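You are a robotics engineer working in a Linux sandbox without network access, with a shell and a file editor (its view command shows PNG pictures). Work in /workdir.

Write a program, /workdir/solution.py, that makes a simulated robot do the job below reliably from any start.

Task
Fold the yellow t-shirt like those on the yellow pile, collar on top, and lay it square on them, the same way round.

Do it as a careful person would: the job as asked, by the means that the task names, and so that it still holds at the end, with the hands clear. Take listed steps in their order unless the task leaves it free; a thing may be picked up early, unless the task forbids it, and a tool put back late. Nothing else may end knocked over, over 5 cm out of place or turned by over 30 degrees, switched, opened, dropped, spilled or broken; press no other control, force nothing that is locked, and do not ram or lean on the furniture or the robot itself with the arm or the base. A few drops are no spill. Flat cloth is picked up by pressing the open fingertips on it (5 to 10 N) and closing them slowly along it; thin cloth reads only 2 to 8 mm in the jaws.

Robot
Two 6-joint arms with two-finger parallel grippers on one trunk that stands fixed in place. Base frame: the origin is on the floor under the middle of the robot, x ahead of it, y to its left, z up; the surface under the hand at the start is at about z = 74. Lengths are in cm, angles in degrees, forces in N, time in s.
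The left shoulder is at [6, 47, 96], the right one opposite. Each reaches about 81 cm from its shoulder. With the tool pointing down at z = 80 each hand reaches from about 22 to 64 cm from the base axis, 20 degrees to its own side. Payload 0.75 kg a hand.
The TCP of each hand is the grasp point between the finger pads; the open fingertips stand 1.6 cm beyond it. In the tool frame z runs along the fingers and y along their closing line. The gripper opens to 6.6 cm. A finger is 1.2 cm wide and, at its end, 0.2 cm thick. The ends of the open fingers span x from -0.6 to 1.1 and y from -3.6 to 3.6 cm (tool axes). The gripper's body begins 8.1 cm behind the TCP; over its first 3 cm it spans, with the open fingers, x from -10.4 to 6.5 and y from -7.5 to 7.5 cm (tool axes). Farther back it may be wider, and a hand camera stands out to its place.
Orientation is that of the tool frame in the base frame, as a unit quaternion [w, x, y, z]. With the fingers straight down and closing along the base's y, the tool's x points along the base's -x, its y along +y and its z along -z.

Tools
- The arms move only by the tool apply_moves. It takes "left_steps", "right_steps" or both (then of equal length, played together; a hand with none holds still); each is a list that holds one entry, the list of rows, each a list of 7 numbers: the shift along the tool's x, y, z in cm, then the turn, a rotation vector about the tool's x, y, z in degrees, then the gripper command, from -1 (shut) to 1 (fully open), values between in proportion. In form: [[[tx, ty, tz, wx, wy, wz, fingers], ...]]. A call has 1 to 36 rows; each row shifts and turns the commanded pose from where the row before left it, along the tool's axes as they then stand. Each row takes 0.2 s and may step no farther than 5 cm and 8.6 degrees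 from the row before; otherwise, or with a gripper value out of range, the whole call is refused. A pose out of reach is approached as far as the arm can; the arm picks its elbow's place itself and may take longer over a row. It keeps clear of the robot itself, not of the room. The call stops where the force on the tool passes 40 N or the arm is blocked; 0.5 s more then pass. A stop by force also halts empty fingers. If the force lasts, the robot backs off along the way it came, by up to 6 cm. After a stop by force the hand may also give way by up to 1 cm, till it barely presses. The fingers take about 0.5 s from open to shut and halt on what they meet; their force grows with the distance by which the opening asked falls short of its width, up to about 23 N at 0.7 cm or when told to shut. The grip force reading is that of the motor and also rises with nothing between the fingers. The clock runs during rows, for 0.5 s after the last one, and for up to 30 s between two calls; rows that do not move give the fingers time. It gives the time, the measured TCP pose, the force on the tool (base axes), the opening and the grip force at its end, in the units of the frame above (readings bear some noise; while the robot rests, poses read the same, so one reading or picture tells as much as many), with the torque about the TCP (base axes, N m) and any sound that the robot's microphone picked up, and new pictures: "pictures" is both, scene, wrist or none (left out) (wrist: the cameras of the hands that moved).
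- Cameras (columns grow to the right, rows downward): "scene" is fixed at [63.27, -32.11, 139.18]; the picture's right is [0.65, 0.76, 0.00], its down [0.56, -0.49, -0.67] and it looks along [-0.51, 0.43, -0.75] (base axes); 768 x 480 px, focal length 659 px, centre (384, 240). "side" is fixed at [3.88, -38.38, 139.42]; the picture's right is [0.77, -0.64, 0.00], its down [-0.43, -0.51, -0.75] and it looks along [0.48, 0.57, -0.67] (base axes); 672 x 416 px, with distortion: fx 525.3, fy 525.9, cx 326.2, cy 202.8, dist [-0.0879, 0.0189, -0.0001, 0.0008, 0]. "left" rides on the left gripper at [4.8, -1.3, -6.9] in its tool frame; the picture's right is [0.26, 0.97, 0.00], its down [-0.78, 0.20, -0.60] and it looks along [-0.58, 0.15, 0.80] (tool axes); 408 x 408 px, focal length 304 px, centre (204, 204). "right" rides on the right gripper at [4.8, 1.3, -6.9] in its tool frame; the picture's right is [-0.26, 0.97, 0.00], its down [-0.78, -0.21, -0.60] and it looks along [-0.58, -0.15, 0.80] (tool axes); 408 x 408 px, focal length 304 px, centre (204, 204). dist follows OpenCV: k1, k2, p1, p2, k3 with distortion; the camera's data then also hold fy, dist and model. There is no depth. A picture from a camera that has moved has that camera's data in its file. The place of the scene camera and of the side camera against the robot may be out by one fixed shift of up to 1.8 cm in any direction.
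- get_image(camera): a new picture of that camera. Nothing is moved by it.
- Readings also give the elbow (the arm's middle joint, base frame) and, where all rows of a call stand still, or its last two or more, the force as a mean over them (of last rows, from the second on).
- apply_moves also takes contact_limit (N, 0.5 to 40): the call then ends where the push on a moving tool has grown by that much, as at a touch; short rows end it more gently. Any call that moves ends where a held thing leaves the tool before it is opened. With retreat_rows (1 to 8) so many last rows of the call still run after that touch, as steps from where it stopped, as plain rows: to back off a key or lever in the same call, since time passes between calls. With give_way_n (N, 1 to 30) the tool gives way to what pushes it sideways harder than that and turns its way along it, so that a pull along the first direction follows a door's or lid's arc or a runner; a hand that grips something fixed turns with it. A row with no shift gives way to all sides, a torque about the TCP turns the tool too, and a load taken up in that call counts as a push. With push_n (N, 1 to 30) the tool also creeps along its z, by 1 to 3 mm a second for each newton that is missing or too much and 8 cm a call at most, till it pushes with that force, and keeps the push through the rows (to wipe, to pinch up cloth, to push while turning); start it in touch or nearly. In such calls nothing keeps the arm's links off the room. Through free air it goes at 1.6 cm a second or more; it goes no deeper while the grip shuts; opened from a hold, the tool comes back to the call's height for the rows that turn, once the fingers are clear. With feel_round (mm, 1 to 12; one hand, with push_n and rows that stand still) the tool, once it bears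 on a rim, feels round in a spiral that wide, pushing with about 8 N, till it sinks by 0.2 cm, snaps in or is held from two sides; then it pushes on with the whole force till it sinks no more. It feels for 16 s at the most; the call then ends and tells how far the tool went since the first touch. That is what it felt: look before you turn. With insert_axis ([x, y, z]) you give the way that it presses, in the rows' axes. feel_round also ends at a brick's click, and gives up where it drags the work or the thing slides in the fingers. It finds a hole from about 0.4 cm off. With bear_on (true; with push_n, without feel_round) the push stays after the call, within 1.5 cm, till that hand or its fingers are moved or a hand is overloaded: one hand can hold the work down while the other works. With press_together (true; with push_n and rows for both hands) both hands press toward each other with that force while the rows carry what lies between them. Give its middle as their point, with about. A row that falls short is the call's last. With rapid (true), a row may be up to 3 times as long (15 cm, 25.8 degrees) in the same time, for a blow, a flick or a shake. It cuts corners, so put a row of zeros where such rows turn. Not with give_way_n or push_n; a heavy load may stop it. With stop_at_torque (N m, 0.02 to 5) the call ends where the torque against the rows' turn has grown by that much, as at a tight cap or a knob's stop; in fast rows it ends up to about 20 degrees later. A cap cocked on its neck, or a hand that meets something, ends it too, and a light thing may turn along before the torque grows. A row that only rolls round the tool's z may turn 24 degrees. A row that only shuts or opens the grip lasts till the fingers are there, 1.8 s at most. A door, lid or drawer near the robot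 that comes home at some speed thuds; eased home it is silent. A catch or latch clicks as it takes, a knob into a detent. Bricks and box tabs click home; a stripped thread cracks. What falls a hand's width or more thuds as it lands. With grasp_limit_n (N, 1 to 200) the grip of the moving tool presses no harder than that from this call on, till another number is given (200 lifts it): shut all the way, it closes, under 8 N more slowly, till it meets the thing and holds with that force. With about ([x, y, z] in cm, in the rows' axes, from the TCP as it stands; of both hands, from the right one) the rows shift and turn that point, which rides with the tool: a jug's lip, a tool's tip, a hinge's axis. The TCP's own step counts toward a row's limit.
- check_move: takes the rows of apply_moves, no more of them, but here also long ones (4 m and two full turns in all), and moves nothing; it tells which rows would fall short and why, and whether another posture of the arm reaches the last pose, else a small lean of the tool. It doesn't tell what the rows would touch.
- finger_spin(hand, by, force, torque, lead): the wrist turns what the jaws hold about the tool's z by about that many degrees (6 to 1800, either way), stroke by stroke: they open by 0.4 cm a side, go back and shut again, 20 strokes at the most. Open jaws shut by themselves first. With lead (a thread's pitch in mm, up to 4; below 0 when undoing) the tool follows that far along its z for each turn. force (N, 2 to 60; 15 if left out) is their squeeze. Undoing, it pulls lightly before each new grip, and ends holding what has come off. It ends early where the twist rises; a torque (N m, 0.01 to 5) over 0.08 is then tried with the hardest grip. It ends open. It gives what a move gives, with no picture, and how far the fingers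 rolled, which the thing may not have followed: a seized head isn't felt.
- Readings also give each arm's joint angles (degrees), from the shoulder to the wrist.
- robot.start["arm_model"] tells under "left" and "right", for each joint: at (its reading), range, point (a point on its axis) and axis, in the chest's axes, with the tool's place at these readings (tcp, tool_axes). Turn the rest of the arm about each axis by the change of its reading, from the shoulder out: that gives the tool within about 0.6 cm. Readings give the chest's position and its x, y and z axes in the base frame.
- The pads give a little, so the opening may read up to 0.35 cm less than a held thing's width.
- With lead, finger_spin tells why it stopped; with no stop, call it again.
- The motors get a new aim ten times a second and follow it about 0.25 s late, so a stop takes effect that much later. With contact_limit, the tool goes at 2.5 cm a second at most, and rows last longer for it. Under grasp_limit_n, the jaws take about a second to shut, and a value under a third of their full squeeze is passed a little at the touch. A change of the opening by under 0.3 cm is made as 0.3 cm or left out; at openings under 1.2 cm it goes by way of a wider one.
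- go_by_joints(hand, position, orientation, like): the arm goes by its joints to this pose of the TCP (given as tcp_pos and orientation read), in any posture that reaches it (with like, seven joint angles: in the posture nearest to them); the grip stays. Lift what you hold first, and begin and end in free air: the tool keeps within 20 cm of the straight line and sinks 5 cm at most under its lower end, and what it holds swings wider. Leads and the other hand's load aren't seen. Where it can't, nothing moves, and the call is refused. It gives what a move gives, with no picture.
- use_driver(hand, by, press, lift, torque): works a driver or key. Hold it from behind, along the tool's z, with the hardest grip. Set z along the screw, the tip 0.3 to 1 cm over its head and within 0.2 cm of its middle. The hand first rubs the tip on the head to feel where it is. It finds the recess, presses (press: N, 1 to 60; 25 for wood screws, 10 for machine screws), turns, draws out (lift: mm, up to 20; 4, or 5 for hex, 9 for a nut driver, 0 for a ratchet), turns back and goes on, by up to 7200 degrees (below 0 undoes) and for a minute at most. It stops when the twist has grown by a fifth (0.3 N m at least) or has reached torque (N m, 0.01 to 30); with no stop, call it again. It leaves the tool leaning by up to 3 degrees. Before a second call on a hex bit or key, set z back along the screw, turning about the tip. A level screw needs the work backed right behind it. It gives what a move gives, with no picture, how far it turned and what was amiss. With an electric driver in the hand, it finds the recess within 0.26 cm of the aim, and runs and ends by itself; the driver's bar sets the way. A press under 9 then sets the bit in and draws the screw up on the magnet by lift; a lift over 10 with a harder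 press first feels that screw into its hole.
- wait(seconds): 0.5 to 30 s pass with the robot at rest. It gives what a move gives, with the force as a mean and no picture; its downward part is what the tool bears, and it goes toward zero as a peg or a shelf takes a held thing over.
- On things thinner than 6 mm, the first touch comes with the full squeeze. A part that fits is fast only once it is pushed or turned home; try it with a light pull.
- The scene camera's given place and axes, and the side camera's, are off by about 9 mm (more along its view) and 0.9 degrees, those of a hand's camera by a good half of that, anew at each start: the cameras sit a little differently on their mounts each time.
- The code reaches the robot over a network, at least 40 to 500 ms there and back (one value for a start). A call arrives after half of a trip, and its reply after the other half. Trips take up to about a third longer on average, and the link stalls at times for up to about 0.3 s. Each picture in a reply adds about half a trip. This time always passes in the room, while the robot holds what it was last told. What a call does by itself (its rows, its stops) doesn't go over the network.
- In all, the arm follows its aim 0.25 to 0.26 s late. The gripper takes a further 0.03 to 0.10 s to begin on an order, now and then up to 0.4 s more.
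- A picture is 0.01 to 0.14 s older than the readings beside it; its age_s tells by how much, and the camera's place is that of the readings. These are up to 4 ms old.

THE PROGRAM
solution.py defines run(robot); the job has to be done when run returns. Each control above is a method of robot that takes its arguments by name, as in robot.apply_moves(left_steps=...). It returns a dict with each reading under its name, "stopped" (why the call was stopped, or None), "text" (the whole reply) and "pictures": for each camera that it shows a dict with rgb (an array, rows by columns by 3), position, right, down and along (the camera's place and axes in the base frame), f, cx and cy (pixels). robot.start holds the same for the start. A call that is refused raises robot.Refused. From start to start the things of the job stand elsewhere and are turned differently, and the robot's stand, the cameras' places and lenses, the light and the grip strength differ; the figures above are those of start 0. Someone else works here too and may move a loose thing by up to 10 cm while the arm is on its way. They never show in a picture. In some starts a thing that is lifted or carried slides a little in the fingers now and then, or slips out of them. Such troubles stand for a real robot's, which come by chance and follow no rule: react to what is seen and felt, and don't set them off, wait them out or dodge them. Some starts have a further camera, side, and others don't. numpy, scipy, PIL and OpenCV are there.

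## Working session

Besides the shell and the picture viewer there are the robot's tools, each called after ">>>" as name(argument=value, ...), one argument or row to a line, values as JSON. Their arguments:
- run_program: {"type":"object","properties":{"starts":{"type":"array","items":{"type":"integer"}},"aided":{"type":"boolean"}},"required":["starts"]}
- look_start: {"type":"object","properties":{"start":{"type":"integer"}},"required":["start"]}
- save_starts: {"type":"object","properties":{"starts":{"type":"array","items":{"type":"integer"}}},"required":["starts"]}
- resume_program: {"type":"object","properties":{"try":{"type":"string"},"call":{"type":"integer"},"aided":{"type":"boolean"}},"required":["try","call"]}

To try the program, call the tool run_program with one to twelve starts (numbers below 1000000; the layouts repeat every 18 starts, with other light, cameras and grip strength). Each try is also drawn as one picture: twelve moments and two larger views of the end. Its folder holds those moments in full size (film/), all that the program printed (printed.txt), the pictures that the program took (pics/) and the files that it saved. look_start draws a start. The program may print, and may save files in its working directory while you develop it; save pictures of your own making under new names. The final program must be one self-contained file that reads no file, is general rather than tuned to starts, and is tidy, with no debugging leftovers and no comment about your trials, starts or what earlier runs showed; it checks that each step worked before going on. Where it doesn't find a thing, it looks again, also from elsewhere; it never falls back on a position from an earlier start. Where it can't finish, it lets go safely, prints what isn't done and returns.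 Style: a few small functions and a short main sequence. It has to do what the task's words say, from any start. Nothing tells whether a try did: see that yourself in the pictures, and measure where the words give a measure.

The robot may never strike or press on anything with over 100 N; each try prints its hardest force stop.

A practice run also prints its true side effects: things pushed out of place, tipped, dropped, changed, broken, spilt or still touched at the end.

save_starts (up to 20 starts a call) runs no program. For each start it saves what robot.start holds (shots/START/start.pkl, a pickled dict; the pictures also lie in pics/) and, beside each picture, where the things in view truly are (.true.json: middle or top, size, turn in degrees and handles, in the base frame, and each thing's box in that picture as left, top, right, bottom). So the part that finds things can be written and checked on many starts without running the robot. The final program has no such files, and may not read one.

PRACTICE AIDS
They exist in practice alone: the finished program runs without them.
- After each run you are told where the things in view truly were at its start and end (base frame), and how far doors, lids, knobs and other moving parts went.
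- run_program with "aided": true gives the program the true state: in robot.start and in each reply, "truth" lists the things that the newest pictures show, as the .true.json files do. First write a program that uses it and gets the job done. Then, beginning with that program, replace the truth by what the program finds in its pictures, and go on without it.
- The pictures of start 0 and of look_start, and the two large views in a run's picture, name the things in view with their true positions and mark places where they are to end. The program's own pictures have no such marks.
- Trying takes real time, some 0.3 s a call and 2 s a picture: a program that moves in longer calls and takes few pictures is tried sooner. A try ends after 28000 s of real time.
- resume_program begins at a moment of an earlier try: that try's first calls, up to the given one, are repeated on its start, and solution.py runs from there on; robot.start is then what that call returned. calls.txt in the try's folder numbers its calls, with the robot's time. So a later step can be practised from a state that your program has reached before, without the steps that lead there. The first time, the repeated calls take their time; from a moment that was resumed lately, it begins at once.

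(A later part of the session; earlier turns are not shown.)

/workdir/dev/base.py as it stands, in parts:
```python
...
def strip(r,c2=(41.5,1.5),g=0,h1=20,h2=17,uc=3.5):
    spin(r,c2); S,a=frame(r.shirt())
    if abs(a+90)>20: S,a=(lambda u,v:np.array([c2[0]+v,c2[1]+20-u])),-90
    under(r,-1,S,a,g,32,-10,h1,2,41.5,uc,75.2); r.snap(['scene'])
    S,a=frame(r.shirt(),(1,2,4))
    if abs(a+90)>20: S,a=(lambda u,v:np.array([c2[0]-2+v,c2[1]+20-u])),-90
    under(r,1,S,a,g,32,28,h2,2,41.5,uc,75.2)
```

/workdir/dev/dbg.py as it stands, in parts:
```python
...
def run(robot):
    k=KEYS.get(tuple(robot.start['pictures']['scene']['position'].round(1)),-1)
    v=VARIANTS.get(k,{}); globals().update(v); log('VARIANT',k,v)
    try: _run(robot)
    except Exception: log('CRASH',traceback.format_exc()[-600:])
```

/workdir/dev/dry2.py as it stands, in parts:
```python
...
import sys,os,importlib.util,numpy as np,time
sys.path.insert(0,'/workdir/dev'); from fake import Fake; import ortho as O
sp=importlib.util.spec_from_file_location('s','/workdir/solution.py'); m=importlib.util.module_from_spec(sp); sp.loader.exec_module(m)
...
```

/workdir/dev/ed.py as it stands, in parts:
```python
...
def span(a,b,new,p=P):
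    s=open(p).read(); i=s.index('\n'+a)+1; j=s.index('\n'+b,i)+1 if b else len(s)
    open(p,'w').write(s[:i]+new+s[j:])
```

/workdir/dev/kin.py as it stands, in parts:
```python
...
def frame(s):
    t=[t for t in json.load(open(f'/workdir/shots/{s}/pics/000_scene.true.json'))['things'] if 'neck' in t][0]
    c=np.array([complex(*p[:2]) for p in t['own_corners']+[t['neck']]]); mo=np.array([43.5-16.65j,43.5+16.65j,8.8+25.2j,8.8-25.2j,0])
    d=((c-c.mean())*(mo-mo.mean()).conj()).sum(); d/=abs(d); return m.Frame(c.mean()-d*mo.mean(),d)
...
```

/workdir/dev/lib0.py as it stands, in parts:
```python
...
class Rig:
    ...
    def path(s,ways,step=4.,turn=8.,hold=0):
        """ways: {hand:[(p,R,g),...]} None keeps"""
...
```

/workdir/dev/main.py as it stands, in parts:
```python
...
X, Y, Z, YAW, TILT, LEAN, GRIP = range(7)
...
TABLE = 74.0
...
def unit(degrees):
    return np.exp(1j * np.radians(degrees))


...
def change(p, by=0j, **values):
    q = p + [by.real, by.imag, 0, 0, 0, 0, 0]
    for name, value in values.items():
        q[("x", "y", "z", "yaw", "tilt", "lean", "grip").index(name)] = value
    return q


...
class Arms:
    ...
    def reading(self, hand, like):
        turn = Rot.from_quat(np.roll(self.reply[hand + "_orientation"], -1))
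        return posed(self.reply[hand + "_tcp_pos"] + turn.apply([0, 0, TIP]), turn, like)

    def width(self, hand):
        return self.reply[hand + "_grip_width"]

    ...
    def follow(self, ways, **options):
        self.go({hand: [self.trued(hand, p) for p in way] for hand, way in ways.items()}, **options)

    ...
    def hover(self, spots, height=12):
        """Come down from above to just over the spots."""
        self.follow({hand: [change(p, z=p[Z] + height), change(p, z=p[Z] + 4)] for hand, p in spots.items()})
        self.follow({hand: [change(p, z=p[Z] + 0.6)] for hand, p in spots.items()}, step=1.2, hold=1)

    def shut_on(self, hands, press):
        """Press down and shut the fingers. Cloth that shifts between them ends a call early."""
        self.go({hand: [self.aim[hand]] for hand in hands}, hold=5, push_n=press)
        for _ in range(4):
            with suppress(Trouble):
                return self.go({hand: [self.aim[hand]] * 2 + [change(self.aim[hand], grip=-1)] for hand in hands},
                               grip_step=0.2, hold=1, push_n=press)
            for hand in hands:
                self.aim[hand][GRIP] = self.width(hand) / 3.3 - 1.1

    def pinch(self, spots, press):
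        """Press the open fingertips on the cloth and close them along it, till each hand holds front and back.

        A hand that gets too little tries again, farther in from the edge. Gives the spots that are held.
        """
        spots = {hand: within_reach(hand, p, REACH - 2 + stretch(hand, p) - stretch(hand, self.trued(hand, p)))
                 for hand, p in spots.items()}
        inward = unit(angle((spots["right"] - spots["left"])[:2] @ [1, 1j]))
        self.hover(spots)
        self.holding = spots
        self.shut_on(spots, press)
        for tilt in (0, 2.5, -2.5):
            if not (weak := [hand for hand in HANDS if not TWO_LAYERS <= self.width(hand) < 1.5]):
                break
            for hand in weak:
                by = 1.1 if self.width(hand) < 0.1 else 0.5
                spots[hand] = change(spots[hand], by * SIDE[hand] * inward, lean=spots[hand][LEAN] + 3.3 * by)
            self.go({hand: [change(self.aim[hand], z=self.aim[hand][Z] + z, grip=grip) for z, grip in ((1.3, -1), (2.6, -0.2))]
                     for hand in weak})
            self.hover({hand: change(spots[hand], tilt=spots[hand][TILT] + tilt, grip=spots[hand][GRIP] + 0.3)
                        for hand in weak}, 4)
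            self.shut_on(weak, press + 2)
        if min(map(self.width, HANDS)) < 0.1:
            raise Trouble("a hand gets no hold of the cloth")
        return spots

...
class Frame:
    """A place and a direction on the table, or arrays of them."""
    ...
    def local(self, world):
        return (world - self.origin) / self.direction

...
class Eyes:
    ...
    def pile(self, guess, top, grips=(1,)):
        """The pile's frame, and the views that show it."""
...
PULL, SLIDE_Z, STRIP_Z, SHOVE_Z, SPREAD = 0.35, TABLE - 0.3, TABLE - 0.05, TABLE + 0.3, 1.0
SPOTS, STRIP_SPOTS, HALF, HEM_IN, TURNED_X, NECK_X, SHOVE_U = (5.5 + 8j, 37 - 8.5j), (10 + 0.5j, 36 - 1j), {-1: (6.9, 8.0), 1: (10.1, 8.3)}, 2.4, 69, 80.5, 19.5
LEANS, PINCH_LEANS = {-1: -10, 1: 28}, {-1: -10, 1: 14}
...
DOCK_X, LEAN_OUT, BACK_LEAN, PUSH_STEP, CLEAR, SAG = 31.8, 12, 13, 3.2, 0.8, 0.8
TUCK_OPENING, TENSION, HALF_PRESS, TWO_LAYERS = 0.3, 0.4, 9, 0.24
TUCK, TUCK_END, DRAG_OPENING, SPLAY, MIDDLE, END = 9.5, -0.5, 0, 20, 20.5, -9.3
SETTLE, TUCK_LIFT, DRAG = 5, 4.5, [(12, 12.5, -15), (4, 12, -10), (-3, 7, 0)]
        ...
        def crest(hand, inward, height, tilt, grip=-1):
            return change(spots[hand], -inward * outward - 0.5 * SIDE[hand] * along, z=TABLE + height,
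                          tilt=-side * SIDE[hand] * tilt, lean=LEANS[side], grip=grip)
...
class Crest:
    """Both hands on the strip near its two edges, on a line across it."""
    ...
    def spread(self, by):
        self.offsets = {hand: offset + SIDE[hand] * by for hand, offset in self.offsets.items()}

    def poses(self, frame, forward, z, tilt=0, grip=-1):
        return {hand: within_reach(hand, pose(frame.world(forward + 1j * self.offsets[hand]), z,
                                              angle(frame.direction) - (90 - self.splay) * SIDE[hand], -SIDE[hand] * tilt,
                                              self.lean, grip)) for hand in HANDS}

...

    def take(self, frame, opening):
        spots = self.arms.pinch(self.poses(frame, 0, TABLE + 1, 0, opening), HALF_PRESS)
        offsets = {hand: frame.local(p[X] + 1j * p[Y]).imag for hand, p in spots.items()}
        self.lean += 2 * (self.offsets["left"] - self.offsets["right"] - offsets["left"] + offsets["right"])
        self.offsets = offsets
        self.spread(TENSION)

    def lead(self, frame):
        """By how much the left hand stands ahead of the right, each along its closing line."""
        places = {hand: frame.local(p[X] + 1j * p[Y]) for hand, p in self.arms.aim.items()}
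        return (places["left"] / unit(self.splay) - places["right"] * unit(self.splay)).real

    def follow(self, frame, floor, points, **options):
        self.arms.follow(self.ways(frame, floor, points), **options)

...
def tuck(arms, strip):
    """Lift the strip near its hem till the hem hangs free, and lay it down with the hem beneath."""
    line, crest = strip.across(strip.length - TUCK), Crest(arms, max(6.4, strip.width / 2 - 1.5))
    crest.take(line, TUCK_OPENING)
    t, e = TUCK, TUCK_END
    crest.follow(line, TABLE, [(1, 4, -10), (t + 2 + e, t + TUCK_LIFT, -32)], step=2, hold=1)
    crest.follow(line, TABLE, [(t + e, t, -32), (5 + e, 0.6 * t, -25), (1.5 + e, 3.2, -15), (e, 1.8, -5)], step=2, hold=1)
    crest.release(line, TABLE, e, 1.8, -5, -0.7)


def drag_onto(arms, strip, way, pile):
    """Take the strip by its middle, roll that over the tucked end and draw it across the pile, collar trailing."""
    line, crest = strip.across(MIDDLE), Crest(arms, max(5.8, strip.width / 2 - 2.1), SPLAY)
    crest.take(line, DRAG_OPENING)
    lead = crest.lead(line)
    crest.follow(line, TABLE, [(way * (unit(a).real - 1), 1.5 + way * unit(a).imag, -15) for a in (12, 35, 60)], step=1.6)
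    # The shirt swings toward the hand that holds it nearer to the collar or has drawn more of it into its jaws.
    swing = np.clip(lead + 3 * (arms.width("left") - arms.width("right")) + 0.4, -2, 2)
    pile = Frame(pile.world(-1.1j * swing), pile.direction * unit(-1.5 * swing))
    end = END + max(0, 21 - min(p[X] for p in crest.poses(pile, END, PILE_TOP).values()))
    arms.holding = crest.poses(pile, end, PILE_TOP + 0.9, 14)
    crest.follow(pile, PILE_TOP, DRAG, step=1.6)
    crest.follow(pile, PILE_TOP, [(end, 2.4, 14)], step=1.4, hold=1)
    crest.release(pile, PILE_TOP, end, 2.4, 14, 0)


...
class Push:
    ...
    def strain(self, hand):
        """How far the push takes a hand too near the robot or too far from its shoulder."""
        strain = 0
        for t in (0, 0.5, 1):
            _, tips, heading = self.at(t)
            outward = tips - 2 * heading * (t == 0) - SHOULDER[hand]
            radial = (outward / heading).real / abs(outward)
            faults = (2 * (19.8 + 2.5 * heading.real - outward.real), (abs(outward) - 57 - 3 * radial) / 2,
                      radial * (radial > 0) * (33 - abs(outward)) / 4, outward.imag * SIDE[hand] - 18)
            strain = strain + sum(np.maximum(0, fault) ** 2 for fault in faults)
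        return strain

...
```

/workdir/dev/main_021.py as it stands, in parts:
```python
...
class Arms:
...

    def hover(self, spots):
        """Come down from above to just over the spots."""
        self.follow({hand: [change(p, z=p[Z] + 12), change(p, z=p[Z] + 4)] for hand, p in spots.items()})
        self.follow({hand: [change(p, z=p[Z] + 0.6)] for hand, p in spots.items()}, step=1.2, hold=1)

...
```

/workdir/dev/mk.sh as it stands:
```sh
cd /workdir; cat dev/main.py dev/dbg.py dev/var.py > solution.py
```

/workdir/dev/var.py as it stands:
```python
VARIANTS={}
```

```bash
cd /workdir && python3 - <<'E'
import sys
sys.path.insert(0,'/workdir/dev'); from ed import *
rep("""        self.follow({hand: [change(p, z=p[Z] + height), change(p, z=p[Z] + 4)] for hand, p in spots.items()})
""","""        self.follow({hand: [change(p, z=p[Z] + height), change(p, z=p[Z] + 4)] for hand, p in spots.items()})
        for hand, p in spots.items():  # the next rows make up for what the hand trails its command
            self.aim[hand] = np.r_[self.reading(hand, p)[:Z], self.aim[hand][Z:]]
""")
rep("""                self.aim[hand][GRIP] = self.width(hand) / 3.3 - 1.1
""","""                self.aim[hand][GRIP] = self.width(hand) / 3.3 - 1.1 if self.width(hand) > 2 else -1
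""")
span("    def take(self, frame","    def follow(self, frame",'''    def take(self, frame, opening):
        self.arms.pinch(self.poses(frame, 0, TABLE + 1, 0, opening), HALF_PRESS)
        offsets = {hand: frame.local(p[X] + 1j * p[Y]).imag for hand, p in self.arms.aim.items()}
        self.lean += 2 * (self.offsets["left"] - self.offsets["right"] - offsets["left"] + offsets["right"])
        self.offsets = offsets
        self.spread(TENSION)

''')
rep("    lead = crest.lead(line)\n","")
span("    # The shirt swings toward","    end = END",'''    pile = Frame(pile.origin, pile.direction * unit(-2.5))  # the left shoulder spreads on the way
''')
rep("Crest(arms, max(6.4, strip.width / 2 - 1.5))","Crest(arms, max(5.9, strip.width / 2 - 2.2))")
rep("Crest(arms, max(5.8, strip.width / 2 - 2.1), SPLAY)","Crest(arms, max(5.6, strip.width / 2 - 2.4), SPLAY)")
rep("TUCK_OPENING, TENSION, HALF_PRESS, TWO_LAYERS = 0.3, 0.4,","TUCK_OPENING, TENSION, HALF_PRESS, TWO_LAYERS = 0.3, 0.5,")
rep("9.5, -0.5, 0, 20, 20.5, -9.3","9.5, -0.5, 0.3, 20, 20.8, -9.3")
rep("{-1: (6.9, 8.0), 1: (10.1, 8.3)}","{-1: (7.0, 7.7), 1: (10.1, 8.0)}")
rep("2 * (19.8 + 2.5 * heading.real - outward.real)","3 * (20.2 + 2.5 * heading.real - outward.real)")
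rep("""    v=VARIANTS.get(k,{});""","""    v=VARIANTS[int(abs(robot.start['pictures']['scene']['position'][0])*100)%len(VARIANTS)];""",'/workdir/dev/dbg.py')
open('/workdir/dev/var.py','w').write("VARIANTS=[{},dict(TUCK_OPENING=.55,DRAG_OPENING=.55)]\n")
E
grep -n "def hover" -A8 dev/main.py; sh dev/mk.sh; python3 dev/dry2.py 0 1 3 4 5 8 9 10 11 13 15 17 2>&1 | cut -c1-260 | tail -40; cp dev/main.py dev/main_033.py
```

```text
198:    def hover(self, spots, height=12):
199-        """Come down from above to just over the spots."""
200-        self.follow({hand: [change(p, z=p[Z] + height), change(p, z=p[Z] + 4)] for hand, p in spots.items()})
201-        for hand, p in spots.items():  # the next rows make up for what the hand trails its command
202-            self.aim[hand] = np.r_[self.reading(hand, p)[:Z], self.aim[hand][Z:]]
203-        self.follow({hand: [change(p, z=p[Z] + 0.6)] for hand, p in spots.items()}, step=1.2, hold=1)
204-
205-    def shut_on(self, hands, press):
206-        """Press down and shut the fingers. Cloth that shifts between them ends a call early."""
Traceback (most recent call last):
  File "/workdir/dev/dry2.py", line 32, in <module>
    m.__dict__.update(base); m.__dict__.update(m.VARIANTS.get(s,{})); s%=18
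                                               ^^^^^^^^^^^^^^
AttributeError: 'list' object has no attribute 'get'
```

```bash
cd /workdir && python3 - <<'E'
import sys
sys.path.insert(0,'/workdir/dev'); from ed import *
rep("def hover(self, spots, height=12):","def hover(self, spots):")
rep("change(p, z=p[Z] + height)","change(p, z=p[Z] + 12)")
rep("for hand in weak}, 4)","for hand in weak})")
rep("m.VARIANTS.get(s,{})","m.VARIANTS[s%len(m.VARIANTS)]",'/workdir/dev/dry2.py')
E
sh dev/mk.sh; python3 dev/dry2.py 0 1 3 4 5 8 9 10 11 13 15 17 2>&1 | grep -v "^LIMIT.*drag_onto" | cut -c1-200 | tail -40; cp dev/main.py dev/main_033.py
```

```text
== 0 37.2 -45.5 33  33-30/4(c4)  31-8/3(c4)  30-0/-2(c4)
LIMIT lay_on_pile/rise right [ 61.6   3.9  34.5  37.2  28.3 -26.4  21.4] [ 61.6   3.9  34.5  37.2  28.3 -26.4  21.4]
LIMIT lay_on_pile right [ 55.2  -5.7  34.5 -14.3  28.3 -40.3  21.4] [ 61.6   3.9  50.9  37.2 108.  -20.1  25. ]  31-18/8(c3)  36-39/15(c3)  38-46/27(c4)  4s
== 1 42.4 -41.2 -31  30-36/-16(c13)  32-18/1(c4)  32-0/2(c3)  35-16/24(c3)  42-33/14(c3)  41-43/-13(c4)  4s
== 3 44.6 -45.1 -23  43-48/-15(c3)  41-33/29(c6)  32-11/15(c5)  31/-0(c4)
== 4 57.6 -51.8 -27  56-54/-19(c3)  52-37/44(c24)  39-23/43(c3)  31-8/8(c4)  32-0/-2(c4)
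LIMIT lay_on_pile/rise right [ 63.1   5.1  36.3  22.1  32.4 -19.4  21.3] [ 63.1   5.1  36.3  22.1  32.4 -19.4  21.3]
LIMIT lay_on_pile right [ 55.4  -5.7  36.3 -14.3  32.4 -40.3  21.3] [ 63.1   5.1  50.9  22.1 108.  -18.4  24.3]  34-15/28(c4)  45-36/30(c4)  47-50/-6(c5)  56-52/-21(c6)  7s
== 5 38.7 -43.3 -27  38-46/-18(c3)  37-27/25(c5)  31-6/0(c4)  31/-1(c4)
LIMIT lay_on_pile/rise right [ 63.9   5.9  37.2  20.   35.9 -20.2  21.2] [ 63.9   5.9  37.2  20.   35.9 -20.2  21.2]
LIMIT lay_on_pile right [ 55.4  -5.8  37.2 -14.3  35.9 -40.3  21.2] [ 63.9   5.9  50.9  20.  108.  -19.5  24. ]  33-18/21(c3)  38-32/12(c3)  38-45/-12(c3)  5s
== 8 39.8 -42.4 -30  39-45/-25(c3)  37-24/33(c9)  32-8/1(c4)  31-0/-2(c3)
LIMIT lay_on_pile/rise right [ 62.7   4.3  35.1  29.1  27.6 -17.3  21.1] [ 62.7   4.3  35.1  29.1  27.6 -17.3  21.1]
LIMIT lay_on_pile right [ 55.4  -5.7  35.1 -14.3  27.6 -40.3  21.1] [ 62.7   4.3  50.9  29.1 108.  -15.4  24.9]  36-18/27(c6)  39-34/-2(c5)  38-45/-12(c5)  39-42/-18(c4)  6s
== 9 44.9 -42.2 -24  44-45/-19(c3)  42-29/39(c10)  32-9/7(c5)  32-0/1(c3)
LIMIT lay_on_pile/rise right [ 62.4   4.3  35.7  23.1  31.  -24.2  21.4] [ 62.4   4.3  35.7  23.1  31.  -24.2  21.4]
LIMIT lay_on_pile right [ 55.4  -6.1  35.7 -14.3  31.  -40.3  21.4] [ 62.4   4.3  50.9  23.1 108.  -21.9  24.2]  34-15/20(c3)  40-30/27(c3)  45-45/-7(c5)  46-43/-18(c3)  6s
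== 10 37.8 -45.2 -19  38-28/25(c5)  31-6/6(c4)  31+1/-1(c4)  35-17/22(c3)  39-38/-5(c4)  39-45/-22(c3)  4s
== 11 58.3 -47.7 1  50-30/44(c8)  41-22/60(c3)  31-11/6(c7)  31-2/-2(c4)
LIMIT lay_on_pile/rise right [ 62.7   2.6  34.8  24.2  31.4 -19.5  20.8] [ 62.7   2.6  34.8  24.2  31.4 -19.5  20.8]
LIMIT lay_on_pile right [ 55.4  -6.1  34.8 -14.3  31.4 -40.3  20.8] [ 62.7   2.6  50.9  24.2 108.  -18.1  24.2]  34-17/18(c3)  42-32/40(c3)  50-47/10(c4)  57-46/5(c4)  6s
== 13 35.8 -37.7 32  30-14/-6(c5)  31-1/-3(c4)
LIMIT lay_on_pile/rise right [ 63.6   4.6  36.1  21.2  32.6 -18.2  20.9] [ 63.6   4.6  36.1  21.2  32.6 -18.2  20.9]
LIMIT lay_on_pile right [ 55.4  -5.8  36.1 -14.3  32.6 -40.3  20.9] [ 63.6   4.6  50.9  21.2 108.  -17.6  24.2]  31-17/-1(c3)  36-39/23(c4)  3s
== 15 51.7 -41.6 -23  32-36/-14(c19)  34-18/8(c4)  32-0/-7(c4)
LIMIT lay_on_pile/rise right [66.8  4.4 35.4 12.2 25.2 -4.4 19. ] [66.8  4.4 35.4 12.2 25.2 -4.4 19. ]
LIMIT lay_on_pile right [ 55.4  -5.9  35.4 -14.3  25.2 -40.3  19. ] [ 66.8   4.4  50.9  12.2 108.   -4.4  24. ]  35-19/23(c5)  38-43/-11(c4)  40-34/-28(c5)
LIMIT slide/push_pile/hover right [ 49.  -12.5  27.4 -31.7  30.8 -40.3  21.1] [ 56.3   9.8  50.9  -5.9 108.  104.   25.6]  51-41/-31(c4)  5s
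== 17 36.3 -45 -28  34-28/20(c7)  31-11/-2(c3)  32-0/-1(c3)  36-19/23(c4)  38-37/-10(c4)  36-45/-20(c3)  4s|
```

>>> run_program(
  starts=[72,73,75,76,77,79,80,81,82,84,87,89],
  aided=true,
)

```text
start 72: the program ran to its end; ended at 408 s after 159 calls; force stops 0; side effects: none; picture: runs/033_start72/film.png
truly, at the start (base frame, cm): yellow t-shirt middle [42.2, -7.2, 74.2], its own corners (two of the hem, then the upper outer ends) [[66.1, -22.8, 74.2], [64.6, 10.5, 74.2], [29.6, 17.5, 74.3], [31.9, -33.0, 74.3]], the middle of its top edge [21.9, -8.1, 74.2], 100% lying open; folded yellow t-shirt middle [37.3, -45.5, 77.1], turned -57.0 degrees; letter cube middle [26.1, 32.8, 75.6], turned -86.0 degrees; round bead middle [30.5, 35.2, 75.7], turned -74.0 degrees; letter cube middle [26.1, 37.6, 75.6], turned -90.0 degrees; beadable pen middle [40.8, 40.0, 83.0], turned -90.0 degrees; end ball middle [30.5, 40.0, 75.7], turned -90.0 degrees
truly, at the end (base frame, cm): yellow t-shirt middle [35.8, -47.1, 79.6], its own corners (two of the hem, then the upper outer ends) [[42.3, -40.7, 78.3], [42.1, -47.4, 78.5], [39.0, -43.7, 81.1], [41.4, -45.8, 80.3]], the middle of its top edge [47.3, -42.7, 78.3], 29% lying open; folded yellow t-shirt middle [36.8, -46.0, 77.1], turned -65.0 degrees; letter cube middle [26.1, 32.8, 75.6], turned -86.0 degrees; round bead middle [30.5, 35.2, 75.7], turned -74.0 degrees; beadable pen middle [40.8, 40.0, 83.0], turned -90.0 degrees; letter cube middle [26.1, 37.6, 75.6], turned -90.0 degrees; folded yellow t-shirt middle [36.7, -46.2, 75.0], turned -66.0 degrees; end ball middle [30.5, 40.0, 75.7], turned -90.0 degrees; letter cube middle [26.1, 42.4, 75.6], turned -94.0 degrees;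 pin board middle [28.3, 40.0, 74.7], turned -90.0 degrees
A move was cut short: stopped in row 1 (left hand): the force on the tool changed by as much as was asked; the commanded pose now lies on the row's line, as far along as the tool got

start 73: the program ran to its end; ended at 423 s after 175 calls; force stops 0; side effects: none; picture: runs/033_start73/film.png
truly, at the start (base frame, cm): yellow t-shirt middle [41.7, 2.0, 74.2], its own corners (two of the hem, then the upper outer ends) [[65.7, -13.5, 74.2], [63.9, 19.8, 74.2], [28.9, 26.6, 74.3], [31.5, -23.8, 74.3]], the middle of its top edge [21.4, 0.9, 74.2], 100% lying open; beadable pen middle [40.8, 45.0, 83.0], turned -90.0 degrees; round bead middle [30.5, 40.2, 75.7], turned -74.0 degrees; letter cube middle [26.1, 37.8, 75.6], turned -86.0 degrees; end ball middle [30.5, 45.0, 75.7], turned -90.0 degrees; letter cube middle [26.1, 42.6, 75.6], turned -90.0 degrees; pin board middle [28.3, 45.0, 74.7], turned -90.0 degrees; round bead middle [30.5, 49.8, 75.7], turned -82.0 degrees; letter cube middle [26.1, 47.4, 75.6], turned -94.0 degrees; letter cube middle [26.1, 52.2, 75.6], turned -98.0 degrees; folded yellow t-shirt middle [42.4, -41.2, 77.1], turned -121.0 degrees; leaflet middle [74.2, 41.5, 87.3], turned -90.0 degrees; folded yellow t-shirt middle [41.7, -41.4, 75.0], turned -124.0 degrees
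truly, at the end (base frame, cm): yellow t-shirt middle [38.7, -42.8, 79.4], its own corners (two of the hem, then the upper outer ends) [[47.9, -41.2, 78.6], [41.5, -46.0, 79.4], [45.8, -40.4, 79.6], [42.0, -49.2, 79.1]], the middle of its top edge [49.7, -48.4, 78.3], 30% lying open; folded yellow t-shirt middle [40.8, -41.6, 77.1], turned -111.0 degrees; folded yellow t-shirt middle [40.6, -41.3, 75.0], turned -112.0 degrees; letter cube middle [26.1, 37.8, 75.6], turned -86.0 degrees; round bead middle [30.5, 40.2, 75.7], turned -74.0 degrees; beadable pen middle [40.8, 45.0, 83.0], turned -90.0 degrees

start 75: the program ran to its end; ended at 423 s after 167 calls; force stops 1, the hardest at 40 N; side effects: none; picture: runs/033_start75/film.png
truly, at the start (base frame, cm): yellow t-shirt middle [41.7, -3.0, 74.2], its own corners (two of the hem, then the upper outer ends) [[65.7, -18.5, 74.2], [63.9, 14.8, 74.2], [28.9, 21.6, 74.3], [31.5, -28.8, 74.3]], the middle of its top edge [21.4, -4.1, 74.2], 100% lying open; letter cube middle [26.1, 32.8, 75.6], turned -86.0 degrees; round bead middle [30.5, 35.2, 75.7], turned -74.0 degrees; beadable pen middle [40.8, 40.0, 83.0], turned -90.0 degrees; letter cube middle [26.1, 37.6, 75.6], turned -90.0 degrees; end ball middle [30.5, 40.0, 75.7], turned -90.0 degrees; pin board middle [28.3, 40.0, 74.7], turned -90.0 degrees; letter cube middle [26.1, 42.4, 75.6], turned -94.0 degrees; round bead middle [30.5, 44.8, 75.7], turned -82.0 degrees; letter cube middle [26.1, 47.2, 75.6], turned -98.0 degrees
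truly, at the end (base frame, cm): yellow t-shirt middle [41.7, -45.8, 80.0], its own corners (two of the hem, then the upper outer ends) [[49.6, -45.1, 78.5], [47.3, -44.6, 78.5], [47.8, -43.5, 79.7], [43.9, -51.2, 79.2]], the middle of its top edge [53.5, -48.6, 78.3], 27% lying open; letter cube middle [26.1, 32.8, 75.6], turned -86.0 degrees; beadable pen middle [40.8, 40.0, 83.0], turned -90.0 degrees; round bead middle [30.5, 35.2, 75.7], turned -74.0 degrees; folded yellow t-shirt middle [43.4, -45.7, 77.1], turned -104.0 degrees; letter cube middle [26.1, 37.6, 75.6], turned -90.0 degrees; end ball middle [30.5, 40.0, 75.7], turned -90.0 degrees; letter cube middle [26.1, 42.4, 75.6], turned -94.0 degrees; pin board middle [28.3, 40.0, 74.7], turned -90.0 degrees; folded yellow t-shirt middle [43.4, -45.9, 75.0], turned -105.0 degrees
A move was cut short: stopped in row 7 (right hand): the force on the tool passed its limit at 40 N (the readings are from after the stop); the commanded pose is now the measured one

start 76: the program ran to its end; ended at 544 s after 213 calls; force stops 0; side effects: none; picture: runs/033_start76/film.png
truly, at the start (base frame, cm): yellow t-shirt middle [46.7, -8.0, 74.2], its own corners (two of the hem, then the upper outer ends) [[70.7, -23.5, 74.2], [68.9, 9.8, 74.2], [33.9, 16.6, 74.3], [36.5, -33.8, 74.3]], the middle of its top edge [26.4, -9.1, 74.2], 100% lying open; letter cube middle [31.1, 27.8, 75.6], turned -86.0 degrees; round bead middle [35.5, 30.2, 75.7], turned -74.0 degrees; letter cube middle [31.1, 32.6, 75.6], turned -90.0 degrees; beadable pen middle [45.8, 35.0, 83.0], turned -90.0 degrees; end ball middle [35.5, 35.0, 75.7], turned -90.0 degrees; pin board middle [33.3, 35.0, 74.7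], turned -90.0 degrees; letter cube middle [31.1, 37.4, 75.6], turned -94.0 degrees; round bead middle [35.5, 39.8, 75.7], turned -82.0 degrees; letter cube middle [31.1, 42.2, 75.6], turned -98.0 degrees; folded yellow t-shirt middle [57.5, -51.8, 77.1], turned -117.0 degrees
truly, at the end (base frame, cm): yellow t-shirt middle [56.2, -50.6, 79.4], its own corners (two of the hem, then the upper outer ends) [[64.6, -52.0, 79.1], [59.5, -57.3, 79.5], [62.5, -48.4, 79.5], [60.4, -51.6, 80.3]], the middle of its top edge [66.4, -55.6, 78.3], 27% lying open; letter cube middle [31.1, 27.8, 75.6], turned -86.0 degrees; letter cube middle [31.1, 32.6, 75.6], turned -90.0 degrees; round bead middle [35.5, 30.2, 75.7], turned -74.0 degrees; beadable pen middle [45.8, 35.0, 83.0], turned -90.0 degrees; end ball middle [35.5, 35.0, 75.7], turned -90.0 degrees; letter cube middle [31.1, 37.4, 75.6], turned -94.0 degrees; pin board middle [33.3, 35.0, 74.7], turned -90.0 degrees; round bead middle [35.5, 39.8, 75.7], turned -82.0 degrees
A move was cut short: stopped in row 1 (right hand): the force on the tool changed by as much as was asked; the commanded pose now lies on the row's line, as far along as the tool got

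start 77: the program ran to its end; ended at 396 s after 157 calls; force stops 0; side effects: none; picture: runs/033_start77/film.png
truly, at the start (base frame, cm): yellow t-shirt middle [41.7, 2.0, 74.2], its own corners (two of the hem, then the upper outer ends) [[65.7, -13.5, 74.2], [63.9, 19.8, 74.2], [28.9, 26.6, 74.3], [31.5, -23.8, 74.3]], the middle of its top edge [21.4, 0.9, 74.2], 100% lying open; beadable pen middle [40.8, 45.0, 83.0], turned -90.0 degrees; round bead middle [30.5, 40.2, 75.7], turned -74.0 degrees; letter cube middle [26.1, 37.8, 75.6], turned -86.0 degrees; end ball middle [30.5, 45.0, 75.7], turned -90.0 degrees; letter cube middle [26.1, 42.6, 75.6], turned -90.0 degrees; pin board middle [28.3, 45.0, 74.7], turned -90.0 degrees; round bead middle [30.5, 49.8, 75.7], turned -82.0 degrees; letter cube middle [26.1, 47.4, 75.6], turned -94.0 degrees; leaflet middle [74.2, 41.5, 87.3], turned -90.0 degrees; letter cube middle [26.1, 52.2, 75.6], turned -98.0 degrees
truly, at the end (base frame, cm): yellow t-shirt middle [36.6, -42.8, 79.4], its own corners (two of the hem, then the upper outer ends) [[44.0, -44.4, 79.0], [38.5, -46.4, 79.1], [43.3, -39.2, 79.5], [41.3, -48.9, 79.2]], the middle of its top edge [47.7, -48.3, 78.3], 29% lying open; folded yellow t-shirt middle [39.5, -42.9, 77.1], turned -114.0 degrees; letter cube middle [26.1, 37.8, 75.6], turned -86.0 degrees; folded yellow t-shirt middle [39.4, -42.3, 75.0], turned -115.0 degrees; round bead middle [30.5, 40.2, 75.7], turned -74.0 degrees; beadable pen middle [40.8, 45.0, 83.0], turned -90.0 degrees; letter cube middle [26.1, 42.6, 75.6], turned -90.0 degrees

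start 79: the program ran to its end; ended at 350 s after 145 calls; force stops 0; side effects: none; picture: runs/033_start79/film.png
truly, at the start (base frame, cm): yellow t-shirt middle [41.7, 2.0, 74.2], its own corners (two of the hem, then the upper outer ends) [[65.7, -13.5, 74.2], [63.9, 19.8, 74.2], [28.9, 26.6, 74.3], [31.5, -23.8, 74.3]], the middle of its top edge [21.4, 0.9, 74.2], 100% lying open; letter cube middle [26.1, 37.8, 75.6], turned -86.0 degrees; letter cube middle [26.1, 42.6, 75.6], turned -90.0 degrees; pin board middle [28.3, 45.0, 74.7], turned -90.0 degrees; leaflet middle [74.2, 41.5, 87.3], turned -90.0 degrees
truly, at the end (base frame, cm): yellow t-shirt middle [44.7, -45.3, 79.5], its own corners (two of the hem, then the upper outer ends) [[42.9, -38.4, 79.3], [39.8, -51.3, 80.4], [49.3, -38.7, 79.2], [53.0, -44.9, 78.3]], the middle of its top edge [57.1, -42.3, 78.3], 30% lying open; folded yellow t-shirt middle [45.9, -44.1, 77.1], turned -74.0 degrees; letter cube middle [26.1, 37.8, 75.6], turned -86.0 degrees; round bead middle [30.5, 40.2, 75.7], turned -74.0 degrees

start 80: the program ran to its end; ended at 402 s after 157 calls; force stops 0; side effects: none; picture: runs/033_start80/film.png
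truly, at the start (base frame, cm): yellow t-shirt middle [41.7, 2.0, 74.2], its own corners (two of the hem, then the upper outer ends) [[65.7, -13.5, 74.2], [63.9, 19.8, 74.2], [28.9, 26.6, 74.3], [31.5, -23.8, 74.3]], the middle of its top edge [21.4, 0.9, 74.2], 100% lying open; round bead middle [30.5, 40.2, 75.7], turned -74.0 degrees; beadable pen middle [40.8, 45.0, 83.0], turned -90.0 degrees; letter cube middle [26.1, 42.6, 75.6], turned -90.0 degrees; end ball middle [30.5, 45.0, 75.7], turned -90.0 degrees; pin board middle [28.3, 45.0, 74.7], turned -90.0 degrees; folded yellow t-shirt middle [39.8, -42.4, 77.1], turned -120.0 degrees; letter cube middle [26.1, 47.4, 75.6], turned -94.0 degrees; folded yellow t-shirt middle [39.1, -42.6, 75.0], turned -122.0 degrees; round bead middle [30.5, 49.8, 75.7], turned -82.0 degrees; letter cube middle [26.1, 52.2, 75.6], turned -98.0 degrees
truly, at the end (base frame, cm): yellow t-shirt middle [37.3, -42.4, 79.4], its own corners (two of the hem, then the upper outer ends) [[43.4, -42.1, 79.4], [39.7, -47.2, 79.3], [43.9, -42.6, 79.9], [39.4, -44.9, 80.4]], the middle of its top edge [47.9, -47.7, 78.3], 29% lying open; folded yellow t-shirt middle [38.5, -41.5, 77.1], turned -114.0 degrees; folded yellow t-shirt middle [39.0, -41.0, 75.0], turned -116.0 degrees; round bead middle [30.5, 40.2, 75.7], turned -74.0 degrees; beadable pen middle [40.8, 45.0, 83.0], turned -90.0 degrees

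start 81: the program ran to its end; ended at 444 s after 165 calls; force stops 0; side effects: none; picture: runs/033_start81/film.png
truly, at the start (base frame, cm): yellow t-shirt middle [41.7, 2.0, 74.2], its own corners (two of the hem, then the upper outer ends) [[65.7, -13.4, 74.2], [63.9, 19.8, 74.2], [28.9, 26.6, 74.3], [31.5, -23.8, 74.3]], the middle of its top edge [21.4, 0.9, 74.2], 100% lying open; round bead middle [30.5, 40.2, 75.7], turned -74.0 degrees; beadable pen middle [40.8, 45.0, 83.0], turned -90.0 degrees; end ball middle [30.5, 45.0, 75.7], turned -90.0 degrees; pin board middle [28.3, 45.0, 74.7], turned -90.0 degrees; round bead middle [30.5, 49.8, 75.7], turned -82.0 degrees; folded yellow t-shirt middle [44.9, -42.2, 77.1], turned -114.0 degrees; folded yellow t-shirt middle [44.3, -42.4, 75.0], turned -117.0 degrees
truly, at the end (base frame, cm): yellow t-shirt middle [43.7, -42.3, 79.4], its own corners (two of the hem, then the upper outer ends) [[47.7, -39.2, 79.1], [46.3, -49.4, 79.2], [49.2, -41.3, 80.1], [47.1, -46.1, 78.9]], the middle of its top edge [53.7, -45.3, 77.8], 28% lying open; folded yellow t-shirt middle [43.1, -40.7, 77.1], turned -109.0 degrees; round bead middle [30.5, 40.2, 75.7], turned -74.0 degrees; beadable pen middle [40.8, 45.0, 83.0], turned -90.0 degrees

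start 82: the program ran to its end; ended at 381 s after 152 calls; force stops 0; side effects: none; picture: runs/033_start82/film.png
truly, at the start (base frame, cm): yellow t-shirt middle [41.7, 2.0, 74.2], its own corners (two of the hem, then the upper outer ends) [[65.7, -13.5, 74.2], [63.9, 19.8, 74.2], [28.9, 26.6, 74.3], [31.5, -23.8, 74.3]], the middle of its top edge [21.4, 0.9, 74.2], 100% lying open; folded yellow t-shirt middle [37.8, -45.2, 77.1], turned -109.0 degrees; folded yellow t-shirt middle [37.3, -45.8, 75.0], turned -111.0 degrees; letter cube middle [26.1, 37.8, 75.6], turned -86.0 degrees; round bead middle [30.5, 40.2, 75.7], turned -74.0 degrees; beadable pen middle [40.8, 45.0, 83.0], turned -90.0 degrees; letter cube middle [26.1, 42.6, 75.6], turned -90.0 degrees; end ball middle [30.5, 45.0, 75.7], turned -90.0 degrees
truly, at the end (base frame, cm): yellow t-shirt middle [36.0, -44.9, 79.7], its own corners (two of the hem, then the upper outer ends) [[32.9, -39.8, 79.3], [42.2, -48.3, 80.0], [42.5, -43.7, 80.7], [41.4, -44.5, 80.3]], the middle of its top edge [46.4, -49.8, 78.3], 28% lying open; folded yellow t-shirt middle [36.9, -45.4, 77.1], turned -110.0 degrees; folded yellow t-shirt middle [37.3, -44.6, 75.0], turned -112.0 degrees; letter cube middle [26.1, 37.8, 75.6], turned -86.0 degrees; round bead middle [30.5, 40.2, 75.7], turned -74.0 degrees; beadable pen middle [40.8, 45.0, 83.0], turned -90.0 degrees

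start 84: the program ran to its end; ended at 418 s after 167 calls; force stops 1, the hardest at 40 N; side effects: none; picture: runs/033_start84/film.png
truly, at the start (base frame, cm): yellow t-shirt middle [41.7, 2.0, 74.2], its own corners (two of the hem, then the upper outer ends) [[65.7, -13.4, 74.2], [63.9, 19.8, 74.2], [28.9, 26.6, 74.3], [31.5, -23.8, 74.3]], the middle of its top edge [21.4, 0.9, 74.2], 100% lying open; letter cube middle [26.1, 37.8, 75.6], turned -86.0 degrees; round bead middle [30.5, 40.2, 75.7], turned -74.0 degrees; beadable pen middle [40.8, 45.0, 83.0], turned -90.0 degrees; letter cube middle [26.1, 42.6, 75.6], turned -90.0 degrees; folded yellow t-shirt middle [41.6, -41.1, 77.1], turned -82.0 degrees; end ball middle [30.5, 45.0, 75.7], turned -90.0 degrees; pin board middle [28.3, 45.0, 74.7], turned -90.0 degrees; folded yellow t-shirt middle [41.8, -41.4, 75.0], turned -84.0 degrees; letter cube middle [26.1, 47.4, 75.6], turned -94.0 degrees
truly, at the end (base frame, cm): yellow t-shirt middle [36.2, -43.5, 78.7], its own corners (two of the hem, then the upper outer ends) [[39.8, -41.7, 78.6], [31.9, -45.3, 79.2], [44.1, -39.3, 78.6], [43.7, -41.7, 79.4]], the middle of its top edge [50.8, -46.5, 78.3], 29% lying open; folded yellow t-shirt middle [41.0, -40.9, 77.1], turned -87.0 degrees; letter cube middle [26.1, 37.8, 75.6], turned -86.0 degrees; round bead middle [30.5, 40.2, 75.7], turned -74.0 degrees; folded yellow t-shirt middle [41.1, -40.5, 75.0], turned -87.0 degrees; letter cube middle [26.1, 42.6, 75.6], turned -90.0 degrees
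A move was cut short: stopped in row 3 (right hand): the force on the tool passed its limit at 40 N (the readings are from after the stop); the commanded pose is now the measured one

start 87: the program ran to its end; ended at 499 s after 221 calls; force stops 0; side effects: club pile was pushed out of place; picture: runs/033_start87/film.png
truly, at the start (base frame, cm): yellow t-shirt middle [41.7, 2.0, 74.2], its own corners (two of the hem, then the upper outer ends) [[65.7, -13.5, 74.2], [63.9, 19.8, 74.2], [28.9, 26.6, 74.3], [31.5, -23.8, 74.3]], the middle of its top edge [21.4, 0.9, 74.2], 100% lying open; letter cube middle [26.1, 37.8, 75.6], turned -86.0 degrees; round bead middle [30.5, 40.2, 75.7], turned -74.0 degrees; beadable pen middle [40.8, 45.0, 83.0], turned -90.0 degrees; letter cube middle [26.1, 42.6, 75.6], turned -90.0 degrees; end ball middle [30.5, 45.0, 75.7], turned -90.0 degrees; pin board middle [28.3, 45.0, 74.7], turned -90.0 degrees; folded yellow t-shirt middle [51.7, -41.7, 77.1], turned -113.0 degrees
truly, at the end (base frame, cm): yellow t-shirt middle [40.6, -38.6, 79.4], its own corners (two of the hem, then the upper outer ends) [[49.9, -37.6, 78.8], [46.8, -42.0, 79.2], [45.8, -39.6, 80.0], [45.0, -38.6, 79.8]], the middle of its top edge [51.7, -43.2, 78.2], 28% lying open; folded yellow t-shirt middle [41.4, -37.9, 77.1], turned -111.0 degrees; letter cube middle [26.1, 37.8, 75.6], turned -86.0 degrees; round bead middle [30.5, 40.2, 75.7], turned -74.0 degrees; folded yellow t-shirt middle [42.5, -38.0, 75.0], turned -111.0 degrees; beadable pen middle [40.8, 45.0, 83.0], turned -90.0 degrees
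A move was cut short: stopped in row 1 (left hand): the force on the tool changed by as much as was asked; the commanded pose now lies on the row's line, as far along as the tool got
Not done: the pile does not get to its place

start 89: the program ran to its end; ended at 391 s after 159 calls; force stops 0; side effects: none; picture: runs/033_start89/film.png
truly, at the start (base frame, cm): yellow t-shirt middle [41.7, -3.0, 74.2], its own corners (two of the hem, then the upper outer ends) [[65.7, -18.4, 74.2], [63.9, 14.8, 74.2], [28.9, 21.6, 74.3], [31.5, -28.8, 74.3]], the middle of its top edge [21.4, -4.1, 74.2], 100% lying open; letter cube middle [26.1, 32.8, 75.6], turned -86.0 degrees; round bead middle [30.5, 35.2, 75.7], turned -74.0 degrees; beadable pen middle [40.8, 40.0, 83.0], turned -90.0 degrees; letter cube middle [26.1, 37.6, 75.6], turned -90.0 degrees; end ball middle [30.5, 40.0, 75.7], turned -90.0 degrees; pin board middle [28.3, 40.0, 74.7], turned -90.0 degrees; letter cube middle [26.1, 42.4, 75.6], turned -94.0 degrees; round bead middle [30.5, 44.8, 75.7], turned -82.0 degrees
truly, at the end (base frame, cm): yellow t-shirt middle [33.8, -43.1, 79.6], its own corners (two of the hem, then the upper outer ends) [[41.4, -42.5, 79.0], [38.5, -44.3, 78.7], [39.4, -44.1, 80.0], [37.6, -43.2, 80.1]], the middle of its top edge [45.1, -48.8, 78.1], 28% lying open; folded yellow t-shirt middle [35.0, -43.2, 77.1], turned -113.0 degrees; letter cube middle [26.1, 32.8, 75.6], turned -86.0 degrees; folded yellow t-shirt middle [35.1, -42.7, 75.0], turned -114.0 degrees; beadable pen middle [40.8, 40.0, 83.0], turned -90.0 degrees; round bead middle [30.5, 35.2, 75.7], turned -74.0 degrees; letter cube middle [26.1, 37.6, 75.6], turned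 -90.0 degrees; end ball middle [30.5, 40.0, 75.7], turned -90.0 degrees
```

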